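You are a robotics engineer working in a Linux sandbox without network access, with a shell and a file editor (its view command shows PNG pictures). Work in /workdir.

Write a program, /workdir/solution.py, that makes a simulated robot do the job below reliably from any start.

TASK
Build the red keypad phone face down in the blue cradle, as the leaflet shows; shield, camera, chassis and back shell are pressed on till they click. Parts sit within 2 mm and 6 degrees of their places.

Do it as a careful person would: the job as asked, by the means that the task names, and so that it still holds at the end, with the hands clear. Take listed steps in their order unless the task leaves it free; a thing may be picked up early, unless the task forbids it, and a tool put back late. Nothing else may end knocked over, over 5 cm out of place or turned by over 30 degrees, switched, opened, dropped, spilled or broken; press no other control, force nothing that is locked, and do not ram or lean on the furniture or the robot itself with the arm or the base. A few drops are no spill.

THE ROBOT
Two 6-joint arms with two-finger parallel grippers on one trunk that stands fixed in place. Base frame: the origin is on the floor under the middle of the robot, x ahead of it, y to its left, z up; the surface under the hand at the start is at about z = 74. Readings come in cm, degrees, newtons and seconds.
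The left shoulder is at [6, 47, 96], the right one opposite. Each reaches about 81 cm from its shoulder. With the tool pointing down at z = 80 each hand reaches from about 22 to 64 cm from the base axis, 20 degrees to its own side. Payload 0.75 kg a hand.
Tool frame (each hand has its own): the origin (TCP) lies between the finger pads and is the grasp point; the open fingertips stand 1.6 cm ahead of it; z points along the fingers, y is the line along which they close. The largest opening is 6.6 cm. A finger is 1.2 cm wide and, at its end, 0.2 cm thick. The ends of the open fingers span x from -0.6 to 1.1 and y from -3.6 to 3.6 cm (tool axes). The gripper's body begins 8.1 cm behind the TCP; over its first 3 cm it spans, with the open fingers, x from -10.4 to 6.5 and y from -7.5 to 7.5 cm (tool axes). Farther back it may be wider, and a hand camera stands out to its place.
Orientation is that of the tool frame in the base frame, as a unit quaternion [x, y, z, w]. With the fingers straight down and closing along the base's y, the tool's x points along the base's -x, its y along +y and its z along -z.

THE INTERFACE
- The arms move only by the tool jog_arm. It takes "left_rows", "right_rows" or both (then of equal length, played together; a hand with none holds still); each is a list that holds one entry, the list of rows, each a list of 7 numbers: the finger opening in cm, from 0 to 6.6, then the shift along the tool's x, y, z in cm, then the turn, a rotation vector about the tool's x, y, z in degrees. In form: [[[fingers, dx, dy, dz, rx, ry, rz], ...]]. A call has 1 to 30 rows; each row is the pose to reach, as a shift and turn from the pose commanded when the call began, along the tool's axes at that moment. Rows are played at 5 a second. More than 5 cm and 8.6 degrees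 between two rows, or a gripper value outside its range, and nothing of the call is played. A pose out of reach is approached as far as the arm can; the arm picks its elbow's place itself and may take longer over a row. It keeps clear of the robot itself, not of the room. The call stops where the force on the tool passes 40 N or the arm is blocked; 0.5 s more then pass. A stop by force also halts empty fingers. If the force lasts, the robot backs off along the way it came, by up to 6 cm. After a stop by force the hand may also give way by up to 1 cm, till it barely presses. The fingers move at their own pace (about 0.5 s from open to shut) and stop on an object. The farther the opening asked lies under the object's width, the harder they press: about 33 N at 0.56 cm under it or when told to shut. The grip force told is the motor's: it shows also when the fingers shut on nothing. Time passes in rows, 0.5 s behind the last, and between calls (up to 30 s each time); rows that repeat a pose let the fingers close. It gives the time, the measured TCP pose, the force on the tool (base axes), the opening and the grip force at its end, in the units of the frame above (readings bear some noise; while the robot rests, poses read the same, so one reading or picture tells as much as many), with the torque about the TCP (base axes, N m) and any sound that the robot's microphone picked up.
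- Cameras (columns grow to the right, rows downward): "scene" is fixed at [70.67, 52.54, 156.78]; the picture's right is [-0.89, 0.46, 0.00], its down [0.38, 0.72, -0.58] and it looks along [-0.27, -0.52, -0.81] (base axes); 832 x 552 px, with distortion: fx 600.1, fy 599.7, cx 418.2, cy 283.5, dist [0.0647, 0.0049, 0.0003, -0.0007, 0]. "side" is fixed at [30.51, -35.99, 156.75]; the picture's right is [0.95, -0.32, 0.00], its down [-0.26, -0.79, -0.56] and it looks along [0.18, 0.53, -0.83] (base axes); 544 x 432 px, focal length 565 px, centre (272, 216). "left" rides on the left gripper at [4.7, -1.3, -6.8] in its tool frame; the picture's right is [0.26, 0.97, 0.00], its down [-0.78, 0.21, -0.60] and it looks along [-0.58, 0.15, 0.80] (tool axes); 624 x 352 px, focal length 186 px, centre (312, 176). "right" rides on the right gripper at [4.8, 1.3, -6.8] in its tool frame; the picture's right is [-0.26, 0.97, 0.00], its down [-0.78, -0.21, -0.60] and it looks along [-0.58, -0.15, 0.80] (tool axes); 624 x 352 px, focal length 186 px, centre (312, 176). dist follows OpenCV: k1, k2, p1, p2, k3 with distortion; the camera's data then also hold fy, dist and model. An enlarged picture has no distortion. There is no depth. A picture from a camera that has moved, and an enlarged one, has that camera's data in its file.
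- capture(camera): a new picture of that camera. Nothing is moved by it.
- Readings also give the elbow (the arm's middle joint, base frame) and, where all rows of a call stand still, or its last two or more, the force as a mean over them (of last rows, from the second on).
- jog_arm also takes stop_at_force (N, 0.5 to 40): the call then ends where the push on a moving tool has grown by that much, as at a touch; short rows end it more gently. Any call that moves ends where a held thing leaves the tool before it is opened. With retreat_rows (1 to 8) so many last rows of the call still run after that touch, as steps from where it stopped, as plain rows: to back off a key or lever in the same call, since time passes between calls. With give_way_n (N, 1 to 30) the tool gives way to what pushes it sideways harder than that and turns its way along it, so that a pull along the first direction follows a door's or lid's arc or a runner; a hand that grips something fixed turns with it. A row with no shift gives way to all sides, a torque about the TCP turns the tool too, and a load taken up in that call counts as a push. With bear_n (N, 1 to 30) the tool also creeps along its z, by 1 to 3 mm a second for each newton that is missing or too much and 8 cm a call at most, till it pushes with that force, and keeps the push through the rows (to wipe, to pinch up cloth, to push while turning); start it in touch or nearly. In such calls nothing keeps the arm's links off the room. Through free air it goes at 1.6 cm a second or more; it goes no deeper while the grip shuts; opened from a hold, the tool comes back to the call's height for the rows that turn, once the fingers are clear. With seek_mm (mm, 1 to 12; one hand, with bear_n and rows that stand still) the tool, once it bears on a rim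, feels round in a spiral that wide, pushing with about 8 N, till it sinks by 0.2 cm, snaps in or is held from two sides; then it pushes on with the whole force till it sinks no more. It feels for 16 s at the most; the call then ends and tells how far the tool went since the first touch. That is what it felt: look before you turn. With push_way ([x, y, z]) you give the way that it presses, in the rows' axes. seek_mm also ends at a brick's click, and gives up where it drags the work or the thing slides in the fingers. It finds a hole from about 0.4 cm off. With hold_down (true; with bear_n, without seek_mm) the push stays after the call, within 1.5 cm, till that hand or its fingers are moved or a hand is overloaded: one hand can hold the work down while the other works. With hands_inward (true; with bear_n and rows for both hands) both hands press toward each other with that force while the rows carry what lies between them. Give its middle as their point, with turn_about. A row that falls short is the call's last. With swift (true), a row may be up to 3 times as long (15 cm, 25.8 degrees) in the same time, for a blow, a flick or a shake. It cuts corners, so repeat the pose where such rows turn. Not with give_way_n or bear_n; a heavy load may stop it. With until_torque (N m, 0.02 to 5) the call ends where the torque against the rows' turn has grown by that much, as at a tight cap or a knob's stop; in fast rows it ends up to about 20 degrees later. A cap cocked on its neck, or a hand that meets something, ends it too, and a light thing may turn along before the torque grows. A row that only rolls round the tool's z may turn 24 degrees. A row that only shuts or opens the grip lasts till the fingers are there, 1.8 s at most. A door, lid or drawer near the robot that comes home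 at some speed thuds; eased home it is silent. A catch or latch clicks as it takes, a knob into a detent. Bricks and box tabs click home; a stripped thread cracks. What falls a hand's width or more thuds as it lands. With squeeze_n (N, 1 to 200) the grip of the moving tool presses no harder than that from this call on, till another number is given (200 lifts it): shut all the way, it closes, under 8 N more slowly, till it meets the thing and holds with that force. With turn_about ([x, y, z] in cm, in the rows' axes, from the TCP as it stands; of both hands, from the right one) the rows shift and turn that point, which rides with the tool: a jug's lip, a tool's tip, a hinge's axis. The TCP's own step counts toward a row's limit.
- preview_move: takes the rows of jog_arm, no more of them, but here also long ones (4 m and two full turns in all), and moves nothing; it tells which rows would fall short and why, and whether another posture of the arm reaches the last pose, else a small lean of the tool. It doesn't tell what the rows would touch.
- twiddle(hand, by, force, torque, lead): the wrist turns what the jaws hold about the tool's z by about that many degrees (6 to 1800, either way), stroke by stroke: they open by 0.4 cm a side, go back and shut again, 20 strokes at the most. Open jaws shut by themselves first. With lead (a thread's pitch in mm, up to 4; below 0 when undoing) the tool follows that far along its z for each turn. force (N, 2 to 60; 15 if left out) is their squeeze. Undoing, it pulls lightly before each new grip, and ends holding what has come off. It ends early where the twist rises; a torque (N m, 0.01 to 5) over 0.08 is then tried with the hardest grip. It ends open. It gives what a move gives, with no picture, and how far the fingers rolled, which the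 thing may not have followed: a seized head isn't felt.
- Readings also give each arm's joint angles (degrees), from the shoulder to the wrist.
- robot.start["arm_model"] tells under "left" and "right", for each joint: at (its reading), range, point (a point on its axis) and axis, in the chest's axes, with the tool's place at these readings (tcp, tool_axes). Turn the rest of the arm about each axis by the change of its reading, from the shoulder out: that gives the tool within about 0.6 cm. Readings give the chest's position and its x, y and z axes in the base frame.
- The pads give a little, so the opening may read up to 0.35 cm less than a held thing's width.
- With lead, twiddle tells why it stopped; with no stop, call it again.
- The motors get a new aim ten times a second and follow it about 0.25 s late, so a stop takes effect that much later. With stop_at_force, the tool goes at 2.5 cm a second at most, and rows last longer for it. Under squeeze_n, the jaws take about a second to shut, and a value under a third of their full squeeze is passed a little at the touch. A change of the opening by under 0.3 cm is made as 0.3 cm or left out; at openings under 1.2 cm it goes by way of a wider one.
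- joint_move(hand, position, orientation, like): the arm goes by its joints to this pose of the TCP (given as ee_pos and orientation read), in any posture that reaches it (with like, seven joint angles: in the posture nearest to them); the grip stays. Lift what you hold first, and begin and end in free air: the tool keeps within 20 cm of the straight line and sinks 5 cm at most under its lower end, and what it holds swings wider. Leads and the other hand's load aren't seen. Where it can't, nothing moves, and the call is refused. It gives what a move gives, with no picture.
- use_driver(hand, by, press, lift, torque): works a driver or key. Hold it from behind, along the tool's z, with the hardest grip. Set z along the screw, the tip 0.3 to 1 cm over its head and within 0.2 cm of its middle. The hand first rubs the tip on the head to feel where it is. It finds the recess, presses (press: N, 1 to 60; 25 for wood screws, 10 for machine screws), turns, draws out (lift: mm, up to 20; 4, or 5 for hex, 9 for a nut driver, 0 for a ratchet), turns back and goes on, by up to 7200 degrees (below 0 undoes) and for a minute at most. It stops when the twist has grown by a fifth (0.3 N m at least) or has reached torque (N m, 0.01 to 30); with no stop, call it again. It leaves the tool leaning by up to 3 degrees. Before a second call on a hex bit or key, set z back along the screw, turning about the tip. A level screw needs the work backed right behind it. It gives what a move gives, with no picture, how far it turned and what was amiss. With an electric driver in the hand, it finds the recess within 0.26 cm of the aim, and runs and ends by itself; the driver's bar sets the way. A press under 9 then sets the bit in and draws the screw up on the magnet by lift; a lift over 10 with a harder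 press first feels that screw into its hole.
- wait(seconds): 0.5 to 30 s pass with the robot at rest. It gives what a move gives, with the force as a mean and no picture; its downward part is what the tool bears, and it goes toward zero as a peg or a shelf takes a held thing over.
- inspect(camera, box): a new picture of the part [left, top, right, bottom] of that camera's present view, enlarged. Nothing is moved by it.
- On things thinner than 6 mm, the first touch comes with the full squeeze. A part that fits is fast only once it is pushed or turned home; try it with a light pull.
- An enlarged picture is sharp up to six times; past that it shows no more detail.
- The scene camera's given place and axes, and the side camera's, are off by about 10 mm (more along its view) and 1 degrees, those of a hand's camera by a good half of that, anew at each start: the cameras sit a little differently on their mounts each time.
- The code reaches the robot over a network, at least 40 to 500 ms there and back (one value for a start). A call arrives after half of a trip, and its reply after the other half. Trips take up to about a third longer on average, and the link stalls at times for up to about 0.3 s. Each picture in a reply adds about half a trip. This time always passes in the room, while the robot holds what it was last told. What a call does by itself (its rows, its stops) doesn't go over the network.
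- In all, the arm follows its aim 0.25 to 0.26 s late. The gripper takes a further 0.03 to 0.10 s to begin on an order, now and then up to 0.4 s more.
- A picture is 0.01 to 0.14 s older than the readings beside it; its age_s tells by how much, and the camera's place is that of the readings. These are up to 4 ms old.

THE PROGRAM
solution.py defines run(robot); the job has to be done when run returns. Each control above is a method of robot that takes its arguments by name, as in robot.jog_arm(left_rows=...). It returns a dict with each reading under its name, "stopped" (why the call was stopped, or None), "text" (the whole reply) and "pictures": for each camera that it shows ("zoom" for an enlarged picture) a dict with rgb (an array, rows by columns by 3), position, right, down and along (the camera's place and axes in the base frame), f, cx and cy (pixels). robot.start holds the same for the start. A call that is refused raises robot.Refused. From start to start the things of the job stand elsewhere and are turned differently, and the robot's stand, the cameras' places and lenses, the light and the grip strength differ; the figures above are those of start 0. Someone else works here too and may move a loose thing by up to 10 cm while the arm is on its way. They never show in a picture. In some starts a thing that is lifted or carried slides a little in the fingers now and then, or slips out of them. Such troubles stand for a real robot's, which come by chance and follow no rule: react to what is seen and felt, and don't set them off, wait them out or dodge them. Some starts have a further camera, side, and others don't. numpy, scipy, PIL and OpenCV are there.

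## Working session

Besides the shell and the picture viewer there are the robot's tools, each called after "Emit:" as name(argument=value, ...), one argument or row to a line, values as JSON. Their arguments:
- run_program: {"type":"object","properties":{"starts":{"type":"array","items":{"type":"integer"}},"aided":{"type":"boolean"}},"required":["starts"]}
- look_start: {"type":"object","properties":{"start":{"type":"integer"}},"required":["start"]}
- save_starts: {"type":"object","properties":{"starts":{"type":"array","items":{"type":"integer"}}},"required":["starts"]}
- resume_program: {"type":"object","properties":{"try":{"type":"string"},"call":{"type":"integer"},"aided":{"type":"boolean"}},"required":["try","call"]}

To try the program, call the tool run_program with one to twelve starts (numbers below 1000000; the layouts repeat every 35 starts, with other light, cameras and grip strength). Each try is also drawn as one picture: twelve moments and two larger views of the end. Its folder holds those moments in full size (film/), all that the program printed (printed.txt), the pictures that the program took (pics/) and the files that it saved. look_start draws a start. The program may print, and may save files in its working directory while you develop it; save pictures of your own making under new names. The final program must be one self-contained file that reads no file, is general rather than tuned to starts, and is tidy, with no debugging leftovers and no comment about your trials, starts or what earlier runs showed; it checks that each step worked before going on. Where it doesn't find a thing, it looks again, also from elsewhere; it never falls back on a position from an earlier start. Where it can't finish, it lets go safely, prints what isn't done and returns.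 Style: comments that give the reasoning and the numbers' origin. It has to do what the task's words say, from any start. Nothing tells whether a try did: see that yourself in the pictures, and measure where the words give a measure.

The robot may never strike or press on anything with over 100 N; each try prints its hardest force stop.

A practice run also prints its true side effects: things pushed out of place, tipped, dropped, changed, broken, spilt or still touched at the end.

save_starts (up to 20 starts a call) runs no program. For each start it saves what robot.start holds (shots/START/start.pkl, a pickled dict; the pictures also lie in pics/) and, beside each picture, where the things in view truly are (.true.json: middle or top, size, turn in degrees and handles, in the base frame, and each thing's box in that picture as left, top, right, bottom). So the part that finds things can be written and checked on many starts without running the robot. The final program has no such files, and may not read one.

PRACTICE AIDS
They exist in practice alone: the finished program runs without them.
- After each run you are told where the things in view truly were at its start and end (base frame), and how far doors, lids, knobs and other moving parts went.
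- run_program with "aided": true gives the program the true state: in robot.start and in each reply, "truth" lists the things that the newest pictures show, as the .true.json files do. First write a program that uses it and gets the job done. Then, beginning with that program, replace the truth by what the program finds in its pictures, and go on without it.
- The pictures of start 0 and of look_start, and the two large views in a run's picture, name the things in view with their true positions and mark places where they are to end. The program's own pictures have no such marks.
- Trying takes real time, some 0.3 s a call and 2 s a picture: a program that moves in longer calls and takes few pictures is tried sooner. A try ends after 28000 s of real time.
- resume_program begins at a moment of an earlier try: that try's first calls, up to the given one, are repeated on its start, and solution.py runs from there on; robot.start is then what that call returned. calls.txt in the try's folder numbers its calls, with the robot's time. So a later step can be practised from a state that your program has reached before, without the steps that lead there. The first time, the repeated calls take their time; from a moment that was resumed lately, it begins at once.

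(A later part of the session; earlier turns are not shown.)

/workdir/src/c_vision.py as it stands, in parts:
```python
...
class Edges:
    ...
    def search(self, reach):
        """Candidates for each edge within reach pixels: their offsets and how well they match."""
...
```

```bash
cd /workdir && cat src/c_vision.py; cat src/offl.py; cat src/brief.py; cat lg.sh; cat src/ed.py
```

```text
from a_geometry import *
from b_models import *

# ------------------------------------------------------------------ vision


def tones(rgb):
    """Log colours as (brightness, two tints). Exposure and colour cast only add a constant to them,
    and shade changes mainly the first; the tints, which are steadier, count 2.5 times."""
    mix = np.array([[1 / 3, 1 / 3, 1 / 3], [1.25, 0, -1.25], [-0.72, 1.44, -0.72]], np.float32)
    return np.log(np.asarray(rgb, np.float32) + 12) @ mix.T


PAINT_NAMES = list(PAINTS)
PAINT_TONES = tones([PAINTS[name][0] for name in PAINT_NAMES])
PAINT_SLACK = np.array([(*PAINTS[name][1:], 0.13)[:2] for name in PAINT_NAMES])


def shaded(paints, upward):
    """Expected tones of painted faces: the light comes from above, so walls look about 0.65 as bright."""
    expected = PAINT_TONES[paints]
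    expected[..., 0] += 0.42 * (np.clip(upward, -0.5, 1) - 1)
    return expected


class Picture:
    def __init__(self, shot, whole=True):
        self.rgb, self.whole = shot["rgb"], whole
        self.f, self.centre = shot["f"], np.array([shot["cx"], shot["cy"]]) - 0.5
        self.size = np.array(self.rgb.shape[1::-1])
        axes = Rotation.from_matrix(np.c_[shot["right"], shot["down"], shot["along"]]).as_matrix()
        self.read_pose = pose(axes, shot["position"])
        self.soft = cv2.GaussianBlur(self.rgb.astype(np.float32), (0, 0), 0.7)

    def pixels(self, points):
        """Where points, given in the camera's frame, show."""
        return self.centre + self.f * points[..., :2] / np.maximum(points[..., 2:], 1e-3)

    def rays(self, pixels):
        return np.c_[(pixels - self.centre) / self.f, np.ones(len(pixels))]

    def inside(self, pixels, border=0):
        return np.all((pixels >= border) & (pixels <= self.size - 1 - border), -1)

    def colours(self, pixels):
        pixels = pixels.astype(np.float32)
        if not pixels.size:
            return np.zeros(pixels.shape[:-1] + (3,), np.float32)
        return cv2.remap(self.soft, pixels[..., 0], pixels[..., 1], cv2.INTER_LINEAR, borderMode=cv2.BORDER_REPLICATE)


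class Hits:
    """What rays from the camera meet first: depth, thing, solid, paint and the face's normal."""

    def __init__(self, things, camera, rays):
        n = len(rays)
        self.depth, self.normal = np.full(n, np.inf), np.tile(UP, (n, 1))
        self.thing, self.solid = np.full(n, -1), np.full(n, -1)
        self.paint = np.full(n, PAINT_NAMES.index("table"))
        directions = unit(rays)
        for k, thing in enumerate(things):
            view = inverse(thing.pose) @ camera
            eye, R = view[:3, 3], view[:3, :3]
            middles = (thing.middles - eye) @ R
            # A ray can only hit a solid whose bounding sphere it meets.
            near = (directions @ middles.T) ** 2 >= np.sum(middles ** 2, 1) - thing.radii ** 2
            for j in np.flatnonzero(near.any(0)):
                solid, which = thing.solids[j], np.flatnonzero(near[:, j])
                depth, face = solid.pierce(eye, rays[which] @ R.T)
                first = depth < self.depth[which]
                which = which[first]
                self.depth[which], self.thing[which], self.solid[which] = depth[first], k, j
                self.paint[which] = PAINT_NAMES.index(solid.paint)
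                self.normal[which] = solid.normals[face[first]] @ thing.pose[:3, :3].T
        self.tones = shaded(self.paint, self.normal[:, 2])


class Edges:
    """Points on the edges that a picture should show, each with the colour step expected across it."""

    def __init__(self, picture, camera, things, used, spacing=6.0, most=500):
        self.picture = picture
        found = [self._spread(things[k], k, camera, spacing, most) for k in used]
        self.thing, self.edge, self.solid, self.along, self.point, self.way = map(np.concatenate, zip(*found))
        self.project(camera, things)
        n = len(self.thing)
        sides = np.vstack([self.pixel + side * self.across for side in (-1.3, 1.3, -3.0, 3.0)])
        hits = Hits(things, camera, picture.rays(sides))
        depth, tone = hits.depth.reshape(4, n), hits.tones.reshape(4, n, 3)
        own = ((hits.thing.reshape(4, n) == self.thing) & (hits.solid.reshape(4, n) == self.solid))[:2]
        margin = 0.05 + 6 * self.seen[:, 2] / picture.f
        in_view = own.any(0) & (depth[:2].min(0) > self.seen[:, 2] - margin)
        self.step = tone[1] - tone[0]
        self.slack = PAINT_SLACK[hits.paint, 0].reshape(4, n)[:2].max(0)
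        # Next to another edge the step is smeared: there it counts less.
        crowded = length(tone[2] - tone[0]) + length(tone[3] - tone[1])
        trust = np.array([things[k].solids[j].trust for k, j in zip(self.thing, self.solid)])
        self.weight = trust * np.clip(length(self.step), 0, 1) * np.where(crowded > 0.5 * length(self.step), 0.3, 1)
        self.keep(in_view & (length(self.step) > 0.2) & (trust > 0))

    def _spread(self, thing, k, camera, spacing, most):
        picture, view = self.picture, inverse(camera) @ thing.pose
        ends = carry(view, thing.ends)
        facing = np.einsum("efi,ei->ef", thing.edge_normals @ view[:3, :3].T, ends[:, 0]) < 0
        shown = np.where(thing.smooth, facing[:, 0] != facing[:, 1], facing.any(1))
        # Cut each edge to the picture's four borders.
        lo, hi = (4 - picture.centre) / picture.f, (picture.size - 5 - picture.centre) / picture.f
        inward = ends @ np.array([[1, 0, -lo[0]], [-1, 0, hi[0]], [0, 1, -lo[1]], [0, -1, hi[1]]]).T
        a, b = inward[:, 0], inward[:, 1]
        cut = a / np.where(a == b, 1e-9, a - b)
        first, last = np.where(a < 0, cut, 0).max(1), np.where(b < 0, cut, 1).min(1)
        shown &= (first < last) & ~((a < 0) & (b < 0)).any(1)
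        span = ends[:, 1] - ends[:, 0]
        pixels = length(picture.pixels(ends[:, 0] + last[:, None] * span)
                        - picture.pixels(ends[:, 0] + first[:, None] * span)) * shown
        total = np.cumsum(pixels)
        # Small things get closer points, so that their short edges have some.
        spacing = max(min(spacing, max(total[-1] / 120, 2.0)), total[-1] / most)
        marks = np.arange(spacing / 2, total[-1], spacing)
        edge = np.searchsorted(total, marks)
        along = last[edge] - (last - first)[edge] * (total[edge] - marks) / pixels[edge]
        way = thing.ends[edge, 1] - thing.ends[edge, 0]
        return np.full(len(edge), k), edge, thing.edge_solid[edge], along, \
            thing.ends[edge, 0] + along[:, None] * way, unit(way)

    def keep(self, which):
        for name, value in vars(self).items():
            if isinstance(value, np.ndarray):
                setattr(self, name, value[which])

    def project(self, camera, things):
        poses = np.array([thing.pose for thing in things])[self.thing]
        self.world = np.einsum("nij,nj->ni", poses[:, :3, :3], self.point) + poses[:, :3, 3]
        self.seen = carry(inverse(camera), self.world)
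        self.pixel = self.picture.pixels(self.seen)
        way = np.einsum("nij,nj->ni", poses[:, :3, :3], self.way) @ camera[:3, :3]
        tangent = unit(self.picture.pixels(self.seen + 0.01 * way) - self.pixel)
        self.across = np.c_[tangent[:, 1], -tangent[:, 0]]
        # Pixels that the edge moves across itself for 1 cm of the point's motion along each scene axis.
        depth = self.seen[:, 2:]
        gain = np.c_[self.across, -np.sum(self.across * self.seen[:, :2], 1, keepdims=True) / depth]
        self.gain = (gain * self.picture.f / depth) @ camera[:3, :3].T

    def leverage(self, about):
        """Pixels across for a nudge (cm and degrees) of the points about a place."""
        return np.c_[self.gain, np.cross(self.world - about, self.gain) * np.pi / 180]

    def likeness(self, step):
        """1 where a colour step is the expected one, 0 where it is absent or another one."""
        expected = np.broadcast_to(self.step[:, None], step.shape).copy()
        slack = self.slack[:, None]
        expected[..., 0] = np.clip(step[..., 0], expected[..., 0] - slack, expected[..., 0] + slack)
        power = np.maximum(np.sum(expected ** 2, -1), 0.04)
        share = np.sum(step * expected, -1) / power
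        aside = np.sum((step - share[..., None] * expected) ** 2, -1) / power
        return np.clip(1.8 * share, 0, 1) * np.clip(2.6 - share, 0.15, 1) * np.exp(-3 * aside)

    def search(self, reach):
        """Candidates for each edge within reach pixels: their offsets and how well they match."""
        offsets = np.arange(-reach - 2, reach + 3)
        line = self.pixel[:, None] + offsets[:, None] * self.across[:, None]
        tangent = np.c_[-self.across[:, 1], self.across[:, 0]][:, None]
        colour = sum(self.picture.colours(line + t * tangent) for t in (-1.2, 0, 1.2)) / 3
        tone = tones(colour)
        match = self.likeness(tone[:, 4:] - tone[:, :-4])
        slope = length(colour[:, 2:] - colour[:, :-2])
        before, here, after = slope[:, :-2], slope[:, 1:-1], slope[:, 2:]
        peak = (here >= before) & (here > after) & self.picture.inside(line[:, 2:-2], 2)
        fine = np.clip((after - before) / (2 * np.maximum(2 * here - before - after, 1e-3)), -0.5, 0.5)
        match = match * peak * np.clip(here / 8, 0, 1)
        best = np.argsort(-match, 1)[:, :4]
        return np.take_along_axis(offsets[2:-2] + fine, best, 1), np.take_along_axis(match, best, 1)
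# offline helpers: rebuild a Builder from a saved look
import sys,glob,pickle,os; sys.path.insert(0,'/workdir/src')
import dev
from h_job import *
class R:
    Refused=Exception
    def __init__(s,run): s.start=pickle.load(open(f'/workdir/runs/{run}/start.pkl','rb'))
_B={}
def builder(run):
    if run not in _B: _B[run]=Builder(R(run))
    return _B[run]
def at_state(run,n):
    B=builder(run); dev.restore(B,pickle.load(open(f'/workdir/runs/{run}/state_{n}.pkl','rb'))); return B
def at_look(run,n):
    f=n if isinstance(n,str) else glob.glob(f'/workdir/runs/{run}/look/{n:03}*.pkl')[0]
    d=pickle.load(open(f,'rb')); B=builder(run); dev.restore(B,d['state'])
    return B,next(a for a in B.arms if a.hand==d['hand']),[dev.unpack(p) for p in d['pics']],d
def part(B,n): return next(p for p in B.scene.parts if p.name==n)
# brief.py 'RUN*' : one line per start and part with anything unusual
import sys,glob,re
for d in sorted(glob.glob('/workdir/runs/'+sys.argv[1])):
    out=[];cur=None;ev='';c0=0
    def flush(c):
        if cur and not re.fullmatch(r'P[lr]SK?(!c)?|P[lr]S!c',ev): out.append(f'{cur[:5]}@{c0}:{ev}')
    for l in open(d+'/log.txt',errors='ignore'):
        m=re.match(r'\[(\d+) ',l)
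        if not m:
            if 'Error' in l: ev+=' ERROR '+l.strip()[:80]
            continue
        c=int(m[1])
        if '=====' in l: flush(c); cur=l.split()[-1]; ev=''; c0=c
        elif 'PICK' in l: ev+='P'+('l' if ' left ' in l else 'r')
        elif 'picked False' in l: ev+='x'
        elif 'PUT' in l: ev+='S' if ') True' in l else 'd'
        elif 'REPLAN' in l: ev+='~'
        elif 'CAUGHT' in l: ev+='^'
        elif ' hunt ' in l: ev+='h'
        elif 'find ' in l and ' False' in l and 'refind' not in l: ev+='?'
        elif 'PRESS' in l: ev+='!'
        elif 'heard: snap' in l: ev+='c'
        elif 'STOPPED' in l: ev+='[slip]' if 'left the tool' in l else '[FORCE]'
        elif 'out of reach' in l: ev+='[reach]' if not ev.endswith('[reach]') else ''
        elif 'LOOK FAILED' in l: ev+='L'
        elif 'CHECK FAILED' in l: ev+='C'
        elif 'ORIENT' in l: ev+='O'
        elif 'confirmed' in l and 'False' in l: ev+='[unconfirmed]'
        elif 'TROUBLE' in l: ev+=' TROUBLE'
    flush(c); print(d.split('/')[-1],c,' '.join(out))
#!/bin/bash
# lg.sh RUN [from-part] [width] [to-part] : short log
f=$(ls -d /workdir/runs/$1)/log.txt
sed -n "/===== ${2:-housing}/,/===== ${4:-zzz}/p" $f | grep -a -v -E "edge want|straight miss|fit#|grip [0-9]|resting|bear tip|settle|stops so far|land \[" | sed -E 's/ +/ /g; s/camlow(True|False) //' | cut -c1-${3:-150}
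def sub(path, old, new):
    path='/workdir/src/'+path
    s=open(path).read()
    assert s.count(old)==1, (path, old, s.count(old))
    open(path,'w').write(s.replace(old,new))
def between(path, a, b, new):
    path='/workdir/src/'+path
    s=open(path).read(); i=s.index(a); j=s.index(b,i) if b else len(s)
    open(path,'w').write(s[:i]+new+s[j:])
```

```bash
cd /workdir && python3 src/brief.py '032*'; sed -n '/===== keypad/,/===== earp/p' runs/032_start20/log.txt | sed -E 's/ +/ /g' | cut -c1-190 | sed -n 1,75p
```

```text
032_start1 788 displ@135:PldhPlS keypa@216:PldhPrS earpi@298:PldhPrS camer@529:PrS!!c buzze@609:PrS^^OC[unconfirmed] board@681:h?????????L???????????????[reach]???????[reach]?? TROUBLE
032_start14 516 housi@93:PlxPlS micro@281:PrS[unconfirmed] micro@336:h board@340:PrS^^^h?????????????????????????????????? TROUBLE
032_start18 960 keypa@170:PlSh! micro@272:PrdhPrShPlS board@413:PrS^^ camer@548:PrdhPrS!c batte@839:PrS[unconfirmed] louds@895:h
032_start20 1470 displ@123:PldhPldhPrS keypa@235:PlSChPrxPrLCxhPrxPrLCxhPrxPrxPrxPrxPlxPrS^^^hPrS^~dhPrS^^^h?PldhPlSLC~dLChPlSLC~dhPlS^^LC~dhPlxPlS^^^h??O??O?O??O!LCh???L???OOPrdhPrS^^^h?PrLCdhPrS^^^h?PrdhPrS^^^hO?PrxPrdhPrS^^^hO? TROUBLE
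032_start21 1223 micro@238:PrdhPlS shiel@369:PrxPrdhPlS!c camer@480:Prd~dhPlS!!c buzze@593:PlxPlxPlxPlxPlxPlxPlxPlxPlxPldhPlS lamp@881:PlLCdhPlS batte@960:Pr[slip]hPrdhPlxPlxPlS shell@1106:PrxPrdhPlS!c
032_start25 878 keypa@166:PlSh! camer@419:PrdhPlS!c batte@694:PldhPlS shell@779:PrdhPlS!c
032_start32 924 keypa@167:PlSh! earpi@230:PldhPldhPlS micro@344:PrdhPlS camer@541:PrS!!c
032_start33 1638 housi@78:PlxPlS displ@143:PldhPlS keypa@229:PldhPlS earpi@312:PldhPlS camer@558:PrdhPlS!![FORCE]h????????????????PlS!!PlLCxh!c buzze@892:PrSLC~dhPrSLC~dhPrSLC~dhPrSLC~dhPrSLC~dhPrSLC~dhPrSLC~dhPrSLC~dhPrSLC~dhPrSLC~dhPrSLC~dhPrSLC~dhPrSLC~dhPrSLC~dhPrSLC~dhPrSLC~dhPrSLC~dhPrSLC~ TROUBLEd[slip]
032_start6 1143 keypa@167:PlSh!PldhPlS earpi@314:PldhPlS micro@396:PrSh shiel@497:PrS[slip]hPl[slip]PlxPlS!c camer@611:PrdhPlxPlS~S!PlS!!c buzze@805:PrxPrxPrS
032_start8 1051 keypa@160:PlSh micro@248:PrdhPlxPlS board@352:PrxPrS shiel@412:PrdhPrS!c camer@505:PrCxhPrdhPlS!!c buzze@629:PrxPrxPlxPrxPrxPrxPlS batte@894:PrdhPlS
[235 310] ===== keypad
[235 310] PICK keypad (-6.02 10.02 1.09 h0.0 t0.1) left lean28 camlowFalse room23.1 tip [-0.83 0. 0.51] z0.28 w4.40
[241 328] fit#117 l agr0.77 inn [ 0.02 -0.03 0.04 0.04 0.22 0.01] keypa0.86
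[242 330] straight miss [-0.03 -0.12 0.11 -0.48 0.1 -0. ] band [ 0.01 -0.07 -0.17 0.08 0.15 -0.08]
[244 330] fit#118 l agr0.77 inn [-0. -0. 0.01 0.03 0.03 -0.01] keypa0.86
[245 332] edge want [ 0.01 0.09 -0.83] miss [ 0.06 -0.17 0.28] F [0.2, 0.2, 1.6]
[246 334] edge want [-0.06 0.17 -0.68] miss [-0.07 0.07 -0.19] F [0.3, -1.2, 1.3]
[247 335] edge want [ 0.07 -0.07 -0.01] miss [-0.01 0.07 -0.08] F [0.7, 0.1, 1.6]
[248 336] edge want [ 0.01 -0.07 0.08] miss [-0.04 0.14 -0.11] F [-2.6, 3.9, 1.3]
[249 337] edge want [ 0.04 -0.14 0.11] miss [-0.03 0.03 -0.02] F [-2.5, 4.7, 2.1]
[251 340] grip 0.0 gap 4.32 force 12.3 moved [ 0.03 -0.1 0.08]
[252 342] straight miss [-0.01 0.1 -0.15 0.19 0.13 -0.02] band [ 0.01 -0.06 -0.18 -0.1 0.2 -0.02]
[254 342] fit#119 l agr0.69 inn [-0.02 0.02 -0.07 -0.07 -0.02 0.02] keypa0.85 grip [ 0.09 0.02 0.02 0.36 -0.42 0.56]
[254 342] picked True True gap 4.32 vs plan [-0.11 0.03 0.01 -0.8 -0.79 0.22]
[254 342] PUT keypad (-2.94 -0.03 1.43 h0.1 t0.3) True room5.1
[257 345] fit#120 l agr0.74 inn [ 0.03 -0.02 0.06 -0.03 0.07 -0.04] housi0.73 keypa0.85 grip [ 0. -0. -0.01 -0.05 -0.1 -0.06]
[258 347] straight miss [-0.19 0.26 -0.33 0.57 0.45 0.23] band [-0.01 -0.12 -0.15 -0.11 0.01 -0.01]
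[259 349] straight miss [-0.09 0.03 0.04 -0.17 0.02 0.23] band [-0.01 -0.05 -0.35 -0.1 0.01 -0.2 ]
[260 351] straight miss [ 0.04 -0.04 -0.06 -0.35 -0.18 0.13] band [-0.01 -0.03 -0.33 -0.07 0.11 -0.29]
[262 351] fit#121 l agr0.75 inn [-0.02 -0.02 0.01 0.06 0.11 0.06] housi0.71 keypa0.85 grip [ 0. -0. -0. -0.01 -0. -0.02]
[263 353] edge want [-0.03 0.06 -0.35] miss [-0.1 0.01 -0.36] F [1.8, -3.9, -0.4]
[264 354] edge want [ 0.1 -0.01 0.11] miss [-0.09 0.04 -0.16] F [-3.4, 6.5, 1.0]
[265 354] edge want [ 0.09 -0.04 0.16] miss [-0.07 0.04 -0.14] F [-3.5, 6.8, 0.6]
[267 354] fit#122 l agr0.74 inn [ 0. 0.02 -0.02 -0.02 -0.06 -0.02] housi0.68 keypa0.85 grip [ 0. -0. -0. 0.01 0.05 0.02]
[268 356] edge want [ 0.08 -0.11 -0.03] miss [-0.12 -0.01 -0.01] F [-4.3, 8.5, 1.2]
[269 358] edge want [ 0.12 0.01 -0.16] miss [-0.01 -0.11 0.06] F [0.5, -1.9, 1.1]
[270 359] edge want [ 0.01 0.11 -0.06] miss [ 0.03 0.01 -0.06] F [-1.4, 0.9, 0.7]
[271 360] edge want [-0.03 -0.01 -0.12] miss [-0. 0.1 -0.03] F [2.3, -3.4, 2.6]
[272 361] edge want [ 0. -0.1 -0.09] miss [ 0.02 0.04 -0. ] F [1.2, -4.4, 7.1]
[272 361] land [ 0.02 0.04 -0.02]
[274 368] grip 5.22 gap 4.7 force 0.0 moved [-0.01 -0.05 -0. ]
[275 370] straight miss [-0.02 0.02 0.08 0.16 0.12 0.05] band [-0. -0.13 -0.25 -0.06 0.11 -0.11]
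[277 372] grip 6.6 gap 6.61 force 0.1 moved [0. 0.03 0.25]
[279 372] fit#123 l agr0.49 inn [ 0.09 0.01 0.01 -0.01 0.17 -0.18] housi0.07 keypa0.43
[279 372] fit#124 l agr0.49 inn [ 0.11 0.01 0.01 -0.01 0.27 -0.25] housi0.08 keypa0.44
[279 372] fit#125 l agr0.53 inn [-0.03 -0. -0.02 -0.04 -0.05 0.07] housi0.10 keypa0.42
[279 372] settle keypad was [-0.31 -0.04 0.25 3.59 2.42 -7.13] 0.44 kept
[279 372] CHECK FAILED keypad 0.4423293805033809
[279 372] put done True False (-3.26 -0.08 1.68 h-7.0 t4.5) off [-0.31 -0.04 0.25 3.59 2.42 -7.13]
[279 372] hunt keypad
[281 379] fit#126 l agr0.63 inn [-0.05 -0.04 0.01 -0.02 -0.17 0.16] 
[282 379] resting keypad [-2.86 0.82 1.39] 3.00(-3.24 1.20 1.88 h175.0 t9.3) 2.30(-3.23 1.12 2.03 h172.6 t0.0) 2.09(-2.96 1.23 1.80 h80.6 t0.0)
[282 379] resting keypad [-3.22 1.16 2.15] 3.04(-3.18 1.19 1.88 h-7.1 t4.2) 2.72(-3.22 1.22 1.87 h172.8 t7.8) 2.30(-3.37 1.18 2.44 h-7.6 t0.0)
[282 379] fit#129 l agr0.64 inn [-0. 0.03 -0. -0.03 -0.04 0. ] 
[282 379] fit#130 l agr0.66 inn [-0. 0.03 0. -0.01 -0.04 -0. ] 
[282 379] find keypad True (-3.19 1.21 1.83 h-6.8 t4.3)
[282 379] PICK keypad (-3.19 1.21 1.83 h-6.8 t4.3) right lean13 camlowFalse room6.9 tip [-0.46 0. 0.44] z0.32 w4.40
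[288 398] fit#131 r agr0.64 inn [ 0.07 0.01 0.03 -0. 0.19 -0.08] housi0.11 keypa0.67
[289 401] straight miss [ 0.09 0.08 0.34 0.08 -0.21 -0.18] band [ 0.06 0.02 0.05 -0.07 -0.07 -0. ]
[291 401] fit#132 r agr0.65 inn [-0.02 0.01 -0. 0.02 0.06 0.05] housi0.11 keypa0.66
[292 403] edge want [-0.11 -0.2 -1.03] miss [-0.02 -0.08 0.21] F [-0.3, 0.9, 0.9]
[293 405] edge want [ 0.02 0.08 -0.61] miss [-0.09 -0.17 -0.3 ] F [0.7, 1.0, 0.8]
[294 406] edge want [0.09 0.17 0.1 ] miss [-0.12 -0.08 -0.2 ] F [-5.2, -7.7, 1.1]
[295 407] edge want [0.12 0.08 0.2 ] miss [-0. 0.07 -0.09] F [-2.4, -3.4, -0.3]
[296 408] edge want [ 0. -0.07 0.09] miss [-0.02 0.03 0.03] F [-4.4, -4.8, 0.0]
[298 412] grip 0.0 gap 0.0 force 0.0 moved [0.15 0.06 0.12]
[298 412] picked False True gap 0.0
[298 412] PICK keypad (-3.17 1.22 1.81 h-6.9 t4.1) right lean13 camlowTrue room6.6 tip [-0.45 0. 0.43] z0.30 w4.40
[300 414] grip 0.5 gap 0.58 force 0.0 moved [-0.01 0.01 -0. ]
[301 416] straight miss [ 0.02 0.07 -0.15 -0.12 0.12 0.3 ] band [ 0.05 0.04 0.17 -0.04 -0.17 -0.01]
[305 424] fit#133 r agr0.35 inn [ 0.13 -0.01 0.04 0.26 0.01 0.02] housi0.05 keypa0.15
[305 424] fit#134 r agr0.35 inn [ 0.13 -0.01 0.04 0.27 0.04 0.02] housi0.05 keypa0.16
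[305 424] LOOK FAILED
[305 424] CHECK FAILED keypad 0.6625904321589174
[305 424] picked False False gap 6.61
[305 424] hunt keypad
[307 434] fit#135 r agr0.55 inn [ 0.08 -0.07 -0.04 0.07 0.13 -0.03] housi0.12
[308 434] resting keypad [-2.77 2.25 1.56] 3.21(-2.87 2.43 1.81 h-13.6 t0.0) 3.12(-2.87 2.42 1.99 h-13.4 t9.0) 2.08(-2.78 2.42 2.04 h-133.0 t0.0)
[308 434] resting keypad [-2.87 2.43 2.09] 2.98(-2.87 2.43 1.81 h-13.5 t0.0) 2.81(-2.86 2.35 1.99 h-13.3 t5.3) 1.92(-2.79 2.42 2.04 h-133.8 t0.0)
[308 434] fit#138 r agr0.53 inn [-0. 0. -0. -0.05 0.04 0.03] housi0.14
[308 434] fit#139 r agr0.54 inn [-0. 0.01 -0. -0.06 0.04 0.03] housi0.13
[308 434] find keypad True (-2.87 2.45 1.81 h-13.4 t1.1)
[308 434] PICK keypad (-2.87 2.45 1.81 h-13.4 t1.1) right lean20 camlowFalse room2.3 tip [-0.91 0. 0.45] z0.28 w4.40
[312 447] fit#140 r agr0.59 inn [-0.01 -0.01 0.01 0.01 -0.01 -0.06] keypa0.67
[313 450] straight miss [-0.14 0.03 -0.05 0. 0.07 -0.25] band [ 0.06 -0.05 -0.26 -0.01 0.07 -0.15]
```

```bash
cd /workdir && sed -n '/===== board/,/===== shield/p' runs/032_start14/log.txt | sed -E 's/ +/ /g' | cut -c1-170 | sed -n 12,66p
```

```text
[354 459] edge want [-0.05 -0.01 -0.08] miss [0.05 0.02 0.07] F [2.5, 3.2, 4.1]
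[356 463] grip 0.0 gap 1.73 force 12.0 moved [-0.14 0.01 0. ]
[357 465] straight miss [-0.09 -0.02 -0.3 -0.19 0.4 0.01] band [-0.01 -0.21 -0.08 -0.04 -0.03 0. ]
[359 465] fit#164 r agr0.63 inn [ 0.02 0. -0.06 0.07 0.02 -0.05] board0.81 grip [-0.25 -0.01 -0.1 -0.14 0.06 -0.3 ]
[359 465] picked True True gap 1.73 vs plan [ 0.18 -0.01 0.06 -0.04 0.17 -0.33]
[359 465] PUT board (0.11 0.03 2.02 h-0.4 t0.2) True room3.4
[362 468] fit#165 r agr0.76 inn [-0.01 0.02 0.04 0. -0.03 0.05] housi0.86 board0.81 grip [ 0. -0. 0. -0.27 -0.06 0.07]
[363 471] straight miss [-0.15 -0.03 0.02 -0.11 0.25 -0.11] band [ 0. -0.31 0.09 -0.04 -0.26 0.07]
[365 471] fit#166 r agr0.74 inn [ 0.03 -0. -0.02 0.01 0.06 -0.01] housi0.83 board0.81 grip [ 0. -0. -0. -0.2 0. 0.09]
[366 474] edge want [-0.01 0.03 -0.41] miss [-0.04 0.1 0.39] F [3.6, 5.0, -1.2]
[367 475] edge want [ 0.04 -0.1 -0.64] miss [-0.07 0.04 -0.09] F [4.9, 7.4, -1.2]
[369 475] fit#167 r agr0.74 inn [-0.01 -0.02 0.01 -0.03 -0.03 -0. ] housi0.85 board0.79 grip [ 0. 0.01 -0.01 0.02 0.07 -0.18]
[370 477] edge want [-0.11 -0.04 -0.14] miss [-0.1 0.02 0.15] F [-2.7, -2.7, -0.8]
[371 478] edge want [ 0.1 -0.02 -0.32] miss [-0.16 -0.03 -0.2 ] F [3.6, 8.9, -0.3]
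[372 479] edge want [0.16 0.03 0.2 ] miss [-0.16 -0.05 -0.24] F [-3.9, -2.6, -0.8]
[373 480] edge want [0.16 0.05 0.24] miss [-0.12 0.1 0.08] F [-6.2, -6.6, -0.8]
[374 481] edge want [ 0.12 -0.1 -0.08] miss [-0.11 0.12 0.06] F [1.3, 5.9, 1.1]
[375 482] edge want [ 0.11 -0.12 -0.06] miss [-0.12 0.11 0.07] F [-1.5, -0.5, -0.9]
[376 483] edge want [ 0.12 -0.11 -0.07] miss [-0.12 0.12 0.08] F [-0.8, 1.7, -1.0]
[377 484] edge want [ 0.12 -0.12 -0.08] miss [-0.12 0.12 0.1 ] F [-2.2, 0.5, -1.7]
[378 485] edge want [ 0.12 -0.12 -0.28] miss [-0.11 0.13 0.3 ] F [-1.9, 1.1, -1.0]
[379 486] edge want [ 0.11 -0.13 -0.42] miss [-0.11 0.18 0.33] F [1.6, 4.7, 5.0]
[380 487] edge want [ 0.11 -0.18 -0.33] miss [-0.1 0.17 0.3 ] F [1.6, 5.1, 5.5]
[381 488] edge want [ 0.1 -0.17 -0.32] miss [-0.1 0.16 0.31] F [-4.5, -2.0, 2.4]
[381 488] land CAUGHT [-0.1 0.16 0.27]
[382 490] straight miss [ 0.02 -0.06 -0.04 -0.08 0.19 0.06] band [ 0.02 0. -0.16 -0.18 -0.07 0.11]
[384 490] fit#168 r agr0.74 inn [-0.01 0.03 0.02 -0.02 -0.03 0.03] housi0.85 board0.80 grip [-0.01 -0.01 -0.01 0.25 0.01 -0.73]
[385 492] edge want [-0.15 0.01 -0.44] miss [-0. 0.08 0.4 ] F [0.5, 1.6, 1.0]
[386 493] edge want [ 0. -0.08 -0.57] miss [ 0.13 -0.02 0.13] F [0.8, 3.3, 1.9]
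[387 494] edge want [-0.13 0.02 -0.13] miss [ 0.18 -0.01 0.01] F [1.1, 0.2, 2.4]
[388 495] edge want [-0.18 0.01 -0.01] miss [ 0.17 -0.01 0. ] F [-2.7, -4.1, 2.4]
[389 496] edge want [-0.17 0.01 -0. ] miss [ 0.16 -0.01 0. ] F [-0.7, -3.5, 2.9]
[390 497] edge want [-0.16 0.01 -0. ] miss [ 0.15 -0. 0. ] F [-0.2, -2.7, 3.6]
[391 498] edge want [-0.15 0. -0. ] miss [ 0.14 -0. 0. ] F [0.0, -3.8, 3.6]
[392 498] edge want [-0.14 0. -0. ] miss [ 0.13 -0. 0. ] F [-1.0, -1.8, 2.1]
[393 500] edge want [-0.13 0. -0.18] miss [0.13 0.01 0.17] F [3.6, 4.2, 3.6]
[394 500] edge want [-0.13 -0.01 -0.29] miss [0.14 0.03 0.27] F [1.9, 2.3, 3.2]
[395 501] edge want [-0.14 -0.03 -0.27] miss [0.16 0.05 0.26] F [2.3, 2.1, 2.6]
[396 502] edge want [-0.16 -0.05 -0.28] miss [0.15 0.06 0.24] F [2.6, 3.9, 2.5]
[396 502] land CAUGHT [0.15 0.06 0.2 ]
[397 504] straight miss [ 0.06 0.16 0.29 0.42 -0.05 -0.03] band [ 0.04 0.21 -0.06 -0.14 0.11 0.11]
[399 504] fit#169 r agr0.73 inn [ 0.02 -0. -0.02 0.02 0.04 -0.03] housi0.82 board0.80 grip [ 0.01 0.01 -0. 0.06 0.33 0.03]
[400 507] edge want [-0.25 -0.13 -0.74] miss [-0.06 -0.02 -0.02] F [6.2, 8.9, -1.3]
[401 508] edge want [ 0.06 0.02 -0.15] miss [-0.07 -0.02 0.1 ] F [0.0, 1.2, -1.8]
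[402 509] edge want [ 0.07 0.02 -0.1 ] miss [0.11 0. 0.11] F [4.5, 6.3, -2.4]
[403 510] edge want [-0.11 -0. -0.11] miss [0.08 0.04 0.09] F [5.0, 6.8, -0.9]
[404 511] edge want [-0.08 -0.04 -0.09] miss [0.09 0.03 0.07] F [5.4, 7.4, 0.2]
[405 512] edge want [-0.09 -0.03 -0.07] miss [0.09 0.02 0.07] F [6.2, 7.5, -1.3]
[406 513] edge want [-0.09 -0.02 -0.07] miss [0.09 0.02 0.07] F [5.7, 7.7, -1.6]
[407 514] edge want [-0.09 -0.02 -0.07] miss [0.08 0.01 0.08] F [5.0, 7.3, -1.2]
[408 515] edge want [-0.08 -0.01 -0.26] miss [0.18 0.02 0.15] F [8.0, 8.7, 0.1]
[409 516] edge want [-0.18 -0.02 -0.27] miss [0.19 0.02 0.18] F [5.8, 6.6, 3.1]
[410 517] edge want [-0.19 -0.02 -0.18] miss [0.19 0.03 0.19] F [4.7, 6.8, 2.8]
[411 518] edge want [-0.19 -0.03 -0.21] miss [0.19 0.03 0.21] F [5.0, 6.0, 1.6]
[411 518] land CAUGHT [0.19 0.03 0.17]
```

```bash
cd /workdir && for p in keypad display battery; do for d in runs/03[12]_*; do awk -v P=$p -v D=$(basename $d) '/PUT /{on=($0~"PUT "P && $0~/\) True/)} /PICK/{pk=$0} on&&/ land /{l=$0} on&&/settle/{s=$0} on&&/put done/{sub(/.*land/,"",l); sub(/.*was/,"",s); o=$0; sub(/.*off/,"",o); z=pk; sub(/.*\] z/,"z",z); print P,D,z,l,"|",s,"|",o; on=0}' $d/log.txt | head -2; done; done | sed -E 's/ +/ /g' | cut -c1-170
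```

```text
keypad 031_start16 z0.39 w4.40 [-0.02 0.01 -0.04] | [ 0.01 0.01 0.01 0.33 -0.23 0.12] 0.83 now 0.83 | [-0.01 0.03 -0.01 0.16 -0.14 0.18]
keypad 032_start1 z0.29 w4.40 [-0.04 0.05 0.02] | [-0. 0.01 0. -0.25 -0.27 0.21] 0.84 now 0.84 | [-0.01 0.01 -0. -0.12 -0.11 0.22]
keypad 032_start14 z0.34 w4.40 [-0.08 0.03 -0.06] | [-0.02 -0.01 -0.01 0.1 -0.36 -0.25] 0.84 now 0.84 | [-0.02 0. -0.01 0.04 -0.21 -0.23]
keypad 032_start18 z0.34 w4.40 [ 0.07 -0.02 -0.01] | [ 0.1 -0.03 0.04 0.17 -3.03 -0.47] 0.85 now 0.83 | [ 0.09 -0.04 -0. -0.08 -1.34 -0.59]
keypad 032_start20 z0.28 w4.40 [ 0.02 0.04 -0.02] | [-0.31 -0.04 0.25 3.59 2.42 -7.13] 0.44 kept | [-0.31 -0.04 0.25 3.59 2.42 -7.13]
keypad 032_start20 z0.31 w4.40 CAUGHT [0.14 0.05 0.21] | [ 0.16 0.2 0.48 14.95 -0.75 0.62] 0.63 kept | [ 0.16 0.2 0.48 14.95 -0.75 0.62]
keypad 032_start21 z0.39 w4.40 [-0.02 0.03 0.05] | [ 0.01 -0.02 0.01 0.14 -0.14 0.14] 0.83 now 0.83 | [ 0.01 -0.02 -0. 0.06 -0.08 0.15]
keypad 032_start25 z0.39 w4.40 [-0.02 -0.04 0.06] | [ 0.03 -0.13 0.09 -2.15 -0.31 0.19] 0.83 now 0.82 | [-0. -0.13 -0. -1.02 -0.18 -0.03]
keypad 032_start32 z0.34 w4.40 [ 0.02 -0.04 0.07] | [-0.11 0.02 0.06 0.2 2.55 -0.47] 0.83 now 0.82 | [-0.14 0.02 0. 0.23 1.15 -0.34]
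keypad 032_start33 z0.34 w4.40 [ 0.08 -0.06 0.06] | [ 0.07 -0.02 0.02 -0.02 -0.12 0.1 ] 0.85 now 0.85 | [ 0.06 -0.02 -0. 0.01 -0.01 0.1 ]
keypad 032_start6 z0.34 w4.40 [-0.04 0.09 -0.1 ] | [-0.17 0.03 0.1 0.21 2.53 -0.98] 0.85 now 0.84 | [-0.19 0.02 -0. 0.18 0.95 -0.83]
keypad 032_start6 z0.28 w4.40 [-0.02 -0.02 -0.1 ] | [-0.03 0.01 -0.01 0.33 -0.51 0.68] 0.84 now 0.84 | [-0.03 0.01 -0. 0.14 -0.19 0.68]
keypad 032_start8 z0.39 w4.40 [0.01 0.02 0.05] | [-0.08 -0.03 0.09 -0.09 2.57 0.24] 0.83 now 0.81 | [-0.12 -0.04 0. 0.02 1.53 0.27]
display 031_start16 z0.24 w4.00 [-0.02 0.04 0.04] | [ 0.02 -0.02 0.02 -0.2 -0.06 -0.01] 0.73 now 0.73 | [ 0.02 -0.03 -0. -0.11 -0.07 -0.06]
display 032_start1 z0.13 w5.00 [ 0.06 -0.03 0.08] | [-0.02 0.02 0.09 0.44 -0.74 0.05] 0.82 now 0.82 | [-0.02 0.02 -0. 0.12 -0.22 0.03]
display 032_start14 z0.19 w5.00 [-0.03 0.04 0.02] | [ 0.01 -0.02 0.06 0.17 -0.49 -0.13] 0.82 now 0.83 | [ 0.01 -0.02 0. 0.07 -0.18 -0.09]
display 032_start18 z0.13 w4.00 [-0.02 -0.03 0.04] | [-0.01 0.01 0.06 0.25 0.54 -0.12] 0.85 now 0.85 | [-0. 0.01 -0. 0.06 0.17 -0.08]
display 032_start20 z0.14 w4.00 [-0.01 -0.04 0.04] | [-0.03 -0.01 0.11 -0.48 0.23 0.65] 0.84 now 0.84 | [ 0. -0.01 -0. -0.09 0.14 0.67]
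display 032_start21 z0.19 w4.00 [ 0.02 0.02 -0.02] | [-0.01 -0.03 0.03 0.4 0.03 -0.01] 0.85 now 0.85 | [-0.02 -0.03 0. 0.01 -0.02 0. ]
display 032_start25 z0.24 w5.00 [-0. 0.06 -0. ] | [ 0.05 0.08 0.03 -3.57 -0.27 0.09] 0.69 now 0.68 | [ 0.04 0.04 0. -0.35 0.09 0.11]
display 032_start32 z0.19 w5.00 [ 0.03 -0.02 -0.01] | [ 0.03 -0. 0.04 0.34 -0.38 -0.16] 0.83 now 0.84 | [ 0.04 0.02 -0. 0.12 -0.14 -0.09]
display 032_start33 z0.13 w4.00 [-0.01 -0.07 -0.04] | [0.02 0.02 0.08 0.13 0.41 0.18] 0.85 now 0.84 | [ 0.02 0.02 -0. 0.02 0.12 0.2 ]
display 032_start6 z0.13 w5.00 [-0. -0.04 0.03] | [ 0.01 0.01 0.08 0.26 -0.46 0.41] 0.81 now 0.81 | [ 0. 0.01 -0. 0.04 -0.08 0.44]
display 032_start8 z0.19 w4.00 [-0.04 0.03 0.03] | [-0.06 -0.02 0. -0.58 -2.2 0.03] 0.71 now 0.71 | [-0.02 -0.02 -0. -0.08 -0.16 -0.03]
battery 031_start16 z0.08 w5.40 [ 0.17 -0.05 0.12] | [-0.02 0.01 0.13 0.7 -1.05 0.13] 0.78 now 0.78 | [-0.06 0.01 0.01 0.34 -0.28 0.05]
battery 032_start18 z0.08 w3.60 [0.02 0.06 0.07] | [-0.04 -0.01 0.05 -1.03 -0.45 0.18] 0.79 now 0.80 | [-0.04 -0.01 0. 0.02 -0.12 0.18]
battery 032_start21 z0.19 w3.60 [ 0. -0. 0.01] | [-0.07 0. 0.05 0.84 -0.23 -0.26] 0.82 now 0.82 | [-0.07 -0.01 0. -0.01 -0.08 -0.29]
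battery 032_start25 z0.17 w5.40 [ 0.07 -0.02 0.05] | [-0.01 -0.01 0.12 -0.06 -1.03 -0.17] 0.79 now 0.80 | [-0. -0.01 0. 0.03 -0.37 -0.1 ]
battery 032_start32 z0.17 w5.40 [0.06 0. 0.06] | [-0.02 0.01 0.09 0.17 -0.65 0.18] 0.80 now 0.80 | [-0.04 0. 0. 0.04 -0.24 0.12]
battery 032_start6 z0.08 w3.60 [0.02 0.07 0.13] | [-0.05 0.01 0.13 -1.09 0.11 -0.12] 0.82 now 0.82 | [-0.03 0.03 0. -0. -0.01 -0.1 ]
battery 032_start8 z0.17 w5.40 [-0. -0.03 0.03] | [-0.04 -0.01 0.05 0.27 -0.52 -0.09] 0.80 now 0.80 | [-0.04 0. 0. 0.16 -0.27 -0.03]
```

```bash
cd /workdir && cat > /tmp/st.py <<'EOF'
import re,glob,collections,numpy as np,sys
np.set_printoptions(precision=2,suppress=True,linewidth=200)
D=collections.defaultdict(list)
for d in sorted(glob.glob('/workdir/runs/'+sys.argv[1])):
    cur=None
    for l in open(d+'/log.txt',errors='ignore'):
        m=re.search(r'PUT (\w+) .*\) (True|False)',l)
        if m: cur=m[1] if m[2]=='True' else None
        if 'put done' in l and cur:
            v=np.array(l.split('off [')[1].split(']')[0].split(),float); D[cur].append((np.hypot(*v[:2]),v[2],np.hypot(*v[3:5]),abs(v[5]),d[-2:]))
for k,v in D.items():
    print(k,' '.join(f'{a:.2f}/{z:.2f}/{t:.1f}/{y:.1f}' for a,z,t,y,_ in sorted(v,key=lambda e:e[2]) if a<.5))
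EOF
python3 /tmp/st.py '03[12]_*'
```

```text
housing 0.03/0.01/0.0/0.3 0.03/0.01/0.0/0.2 0.04/0.01/0.0/0.0 0.03/0.01/0.0/0.0 0.03/0.01/0.0/0.1 0.03/0.01/0.0/0.3 0.02/0.01/0.1/0.1 0.03/0.01/0.1/0.1 0.06/0.01/0.1/0.1 0.05/0.01/0.1/0.0 0.02/0.01/0.1/0.2
display 0.04/0.00/0.0/0.0 0.01/-0.00/0.1/0.4 0.03/-0.00/0.1/0.2 0.04/-0.00/0.1/0.1 0.01/-0.00/0.2/0.7 0.03/-0.00/0.2/0.0 0.01/-0.00/0.2/0.1 0.04/-0.00/0.2/0.1 0.02/0.00/0.2/0.1 0.03/-0.00/0.3/0.0 0.06/0.00/0.4/0.1
keypad 0.06/-0.00/0.0/0.1 0.02/-0.00/0.1/0.1 0.01/-0.00/0.2/0.2 0.03/-0.01/0.2/0.2 0.02/-0.01/0.2/0.2 0.03/-0.00/0.2/0.7 0.19/-0.00/1.0/0.8 0.13/-0.00/1.0/0.0 0.14/0.00/1.2/0.3 0.10/-0.00/1.3/0.6 0.13/0.00/1.5/0.3 0.31/0.25/4.3/7.1 0.21/0.31/13.2/1.2 0.05/0.43/14.1/0.1 0.26/0.48/15.0/0.6 0.17/0.51/15.6/0.7 0.14/0.43/16.9/0.7 0.28/0.38/17.0/2.2 0.24/0.47/18.7/0.8
earpiece 0.06/-0.00/0.0/0.1 0.02/0.00/0.0/0.1 0.10/-0.01/0.1/0.3 0.04/-0.00/0.1/0.4 0.04/-0.01/0.1/0.0 0.07/-0.00/0.1/1.4 0.02/0.00/0.1/0.8 0.04/0.00/0.1/0.8 0.05/-0.01/0.1/0.6 0.04/0.00/0.2/0.4
microphone 0.11/0.00/0.0/0.3 0.05/0.00/0.0/0.7 0.01/0.00/0.0/0.3 0.02/0.00/0.0/0.6 0.02/0.00/0.1/0.5 0.04/-0.00/0.1/0.7 0.08/0.01/0.1/0.5 0.08/0.00/0.1/0.7 0.00/-0.00/0.1/0.5 0.09/-0.00/0.1/0.6 0.18/0.09/18.2/0.9
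board 0.04/-0.00/0.1/0.0 0.05/-0.00/0.1/0.0 0.03/0.00/0.1/0.0 0.06/0.00/0.2/0.2 0.04/-0.00/0.2/0.1 0.05/-0.00/0.2/0.1 0.08/-0.00/0.3/0.3 0.06/0.01/0.3/0.0 0.07/-0.00/0.4/0.0 0.32/0.20/5.9/0.8
shield 0.01/-0.00/0.0/0.0 0.03/0.00/0.0/0.1 0.03/0.00/0.1/0.0 0.02/0.00/0.1/0.7 0.02/0.00/0.1/0.2 0.07/0.00/0.1/0.4 0.01/0.00/0.1/1.1 0.03/0.01/0.1/0.3 0.06/-0.00/0.1/0.3
camera 0.01/0.00/0.1/1.6 0.10/0.00/0.1/0.7 0.11/0.01/0.1/2.3 0.12/-0.00/0.1/0.2 0.11/0.00/0.1/11.1 0.08/0.01/0.2/0.2 0.09/-0.00/0.2/0.5 0.09/0.35/3.4/0.2 0.12/0.17/6.9/0.2 0.17/0.14/8.0/0.4 0.13/0.20/9.5/0.4
buzzer 0.03/0.00/0.0/0.0 0.03/0.00/0.0/0.0 0.01/0.00/0.1/0.0 0.02/-0.00/0.1/0.0 0.01/0.01/0.1/0.0 0.02/0.01/0.1/0.0 0.04/0.01/0.1/0.0 0.05/0.01/0.1/0.0
chassis 0.12/0.01/0.1/0.4 0.03/0.02/0.1/0.2 0.10/0.01/0.1/0.1 0.05/0.01/0.2/0.1 0.07/0.02/0.2/0.0 0.10/0.01/0.2/0.0 0.09/0.01/0.3/0.4
loudspeaker 0.03/0.00/0.0/0.0 0.04/0.00/0.1/0.0 0.01/0.01/0.1/0.0 0.04/0.00/0.1/0.0 0.02/0.00/0.1/0.0 0.01/0.00/0.1/0.0 0.06/0.00/0.2/0.0
lamp 0.01/-0.00/0.0/0.0 0.04/0.00/0.0/0.0 0.02/-0.00/0.1/0.0 0.04/0.01/0.1/0.0 0.00/0.01/0.1/0.0 0.05/0.00/0.1/0.0 0.00/0.00/0.1/0.0
battery 0.04/0.00/0.0/0.1 0.07/0.00/0.1/0.3 0.04/0.00/0.1/0.2 0.04/0.00/0.2/0.1 0.04/0.00/0.3/0.0 0.01/0.00/0.4/0.1 0.06/0.01/0.4/0.1
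shell 0.04/0.02/0.1/1.0 0.04/0.02/0.1/0.0 0.06/0.02/0.2/0.1 0.07/0.01/0.2/0.0 0.01/0.02/0.2/0.2 0.04/0.02/0.2/0.4 0.12/0.02/0.2/0.2
```

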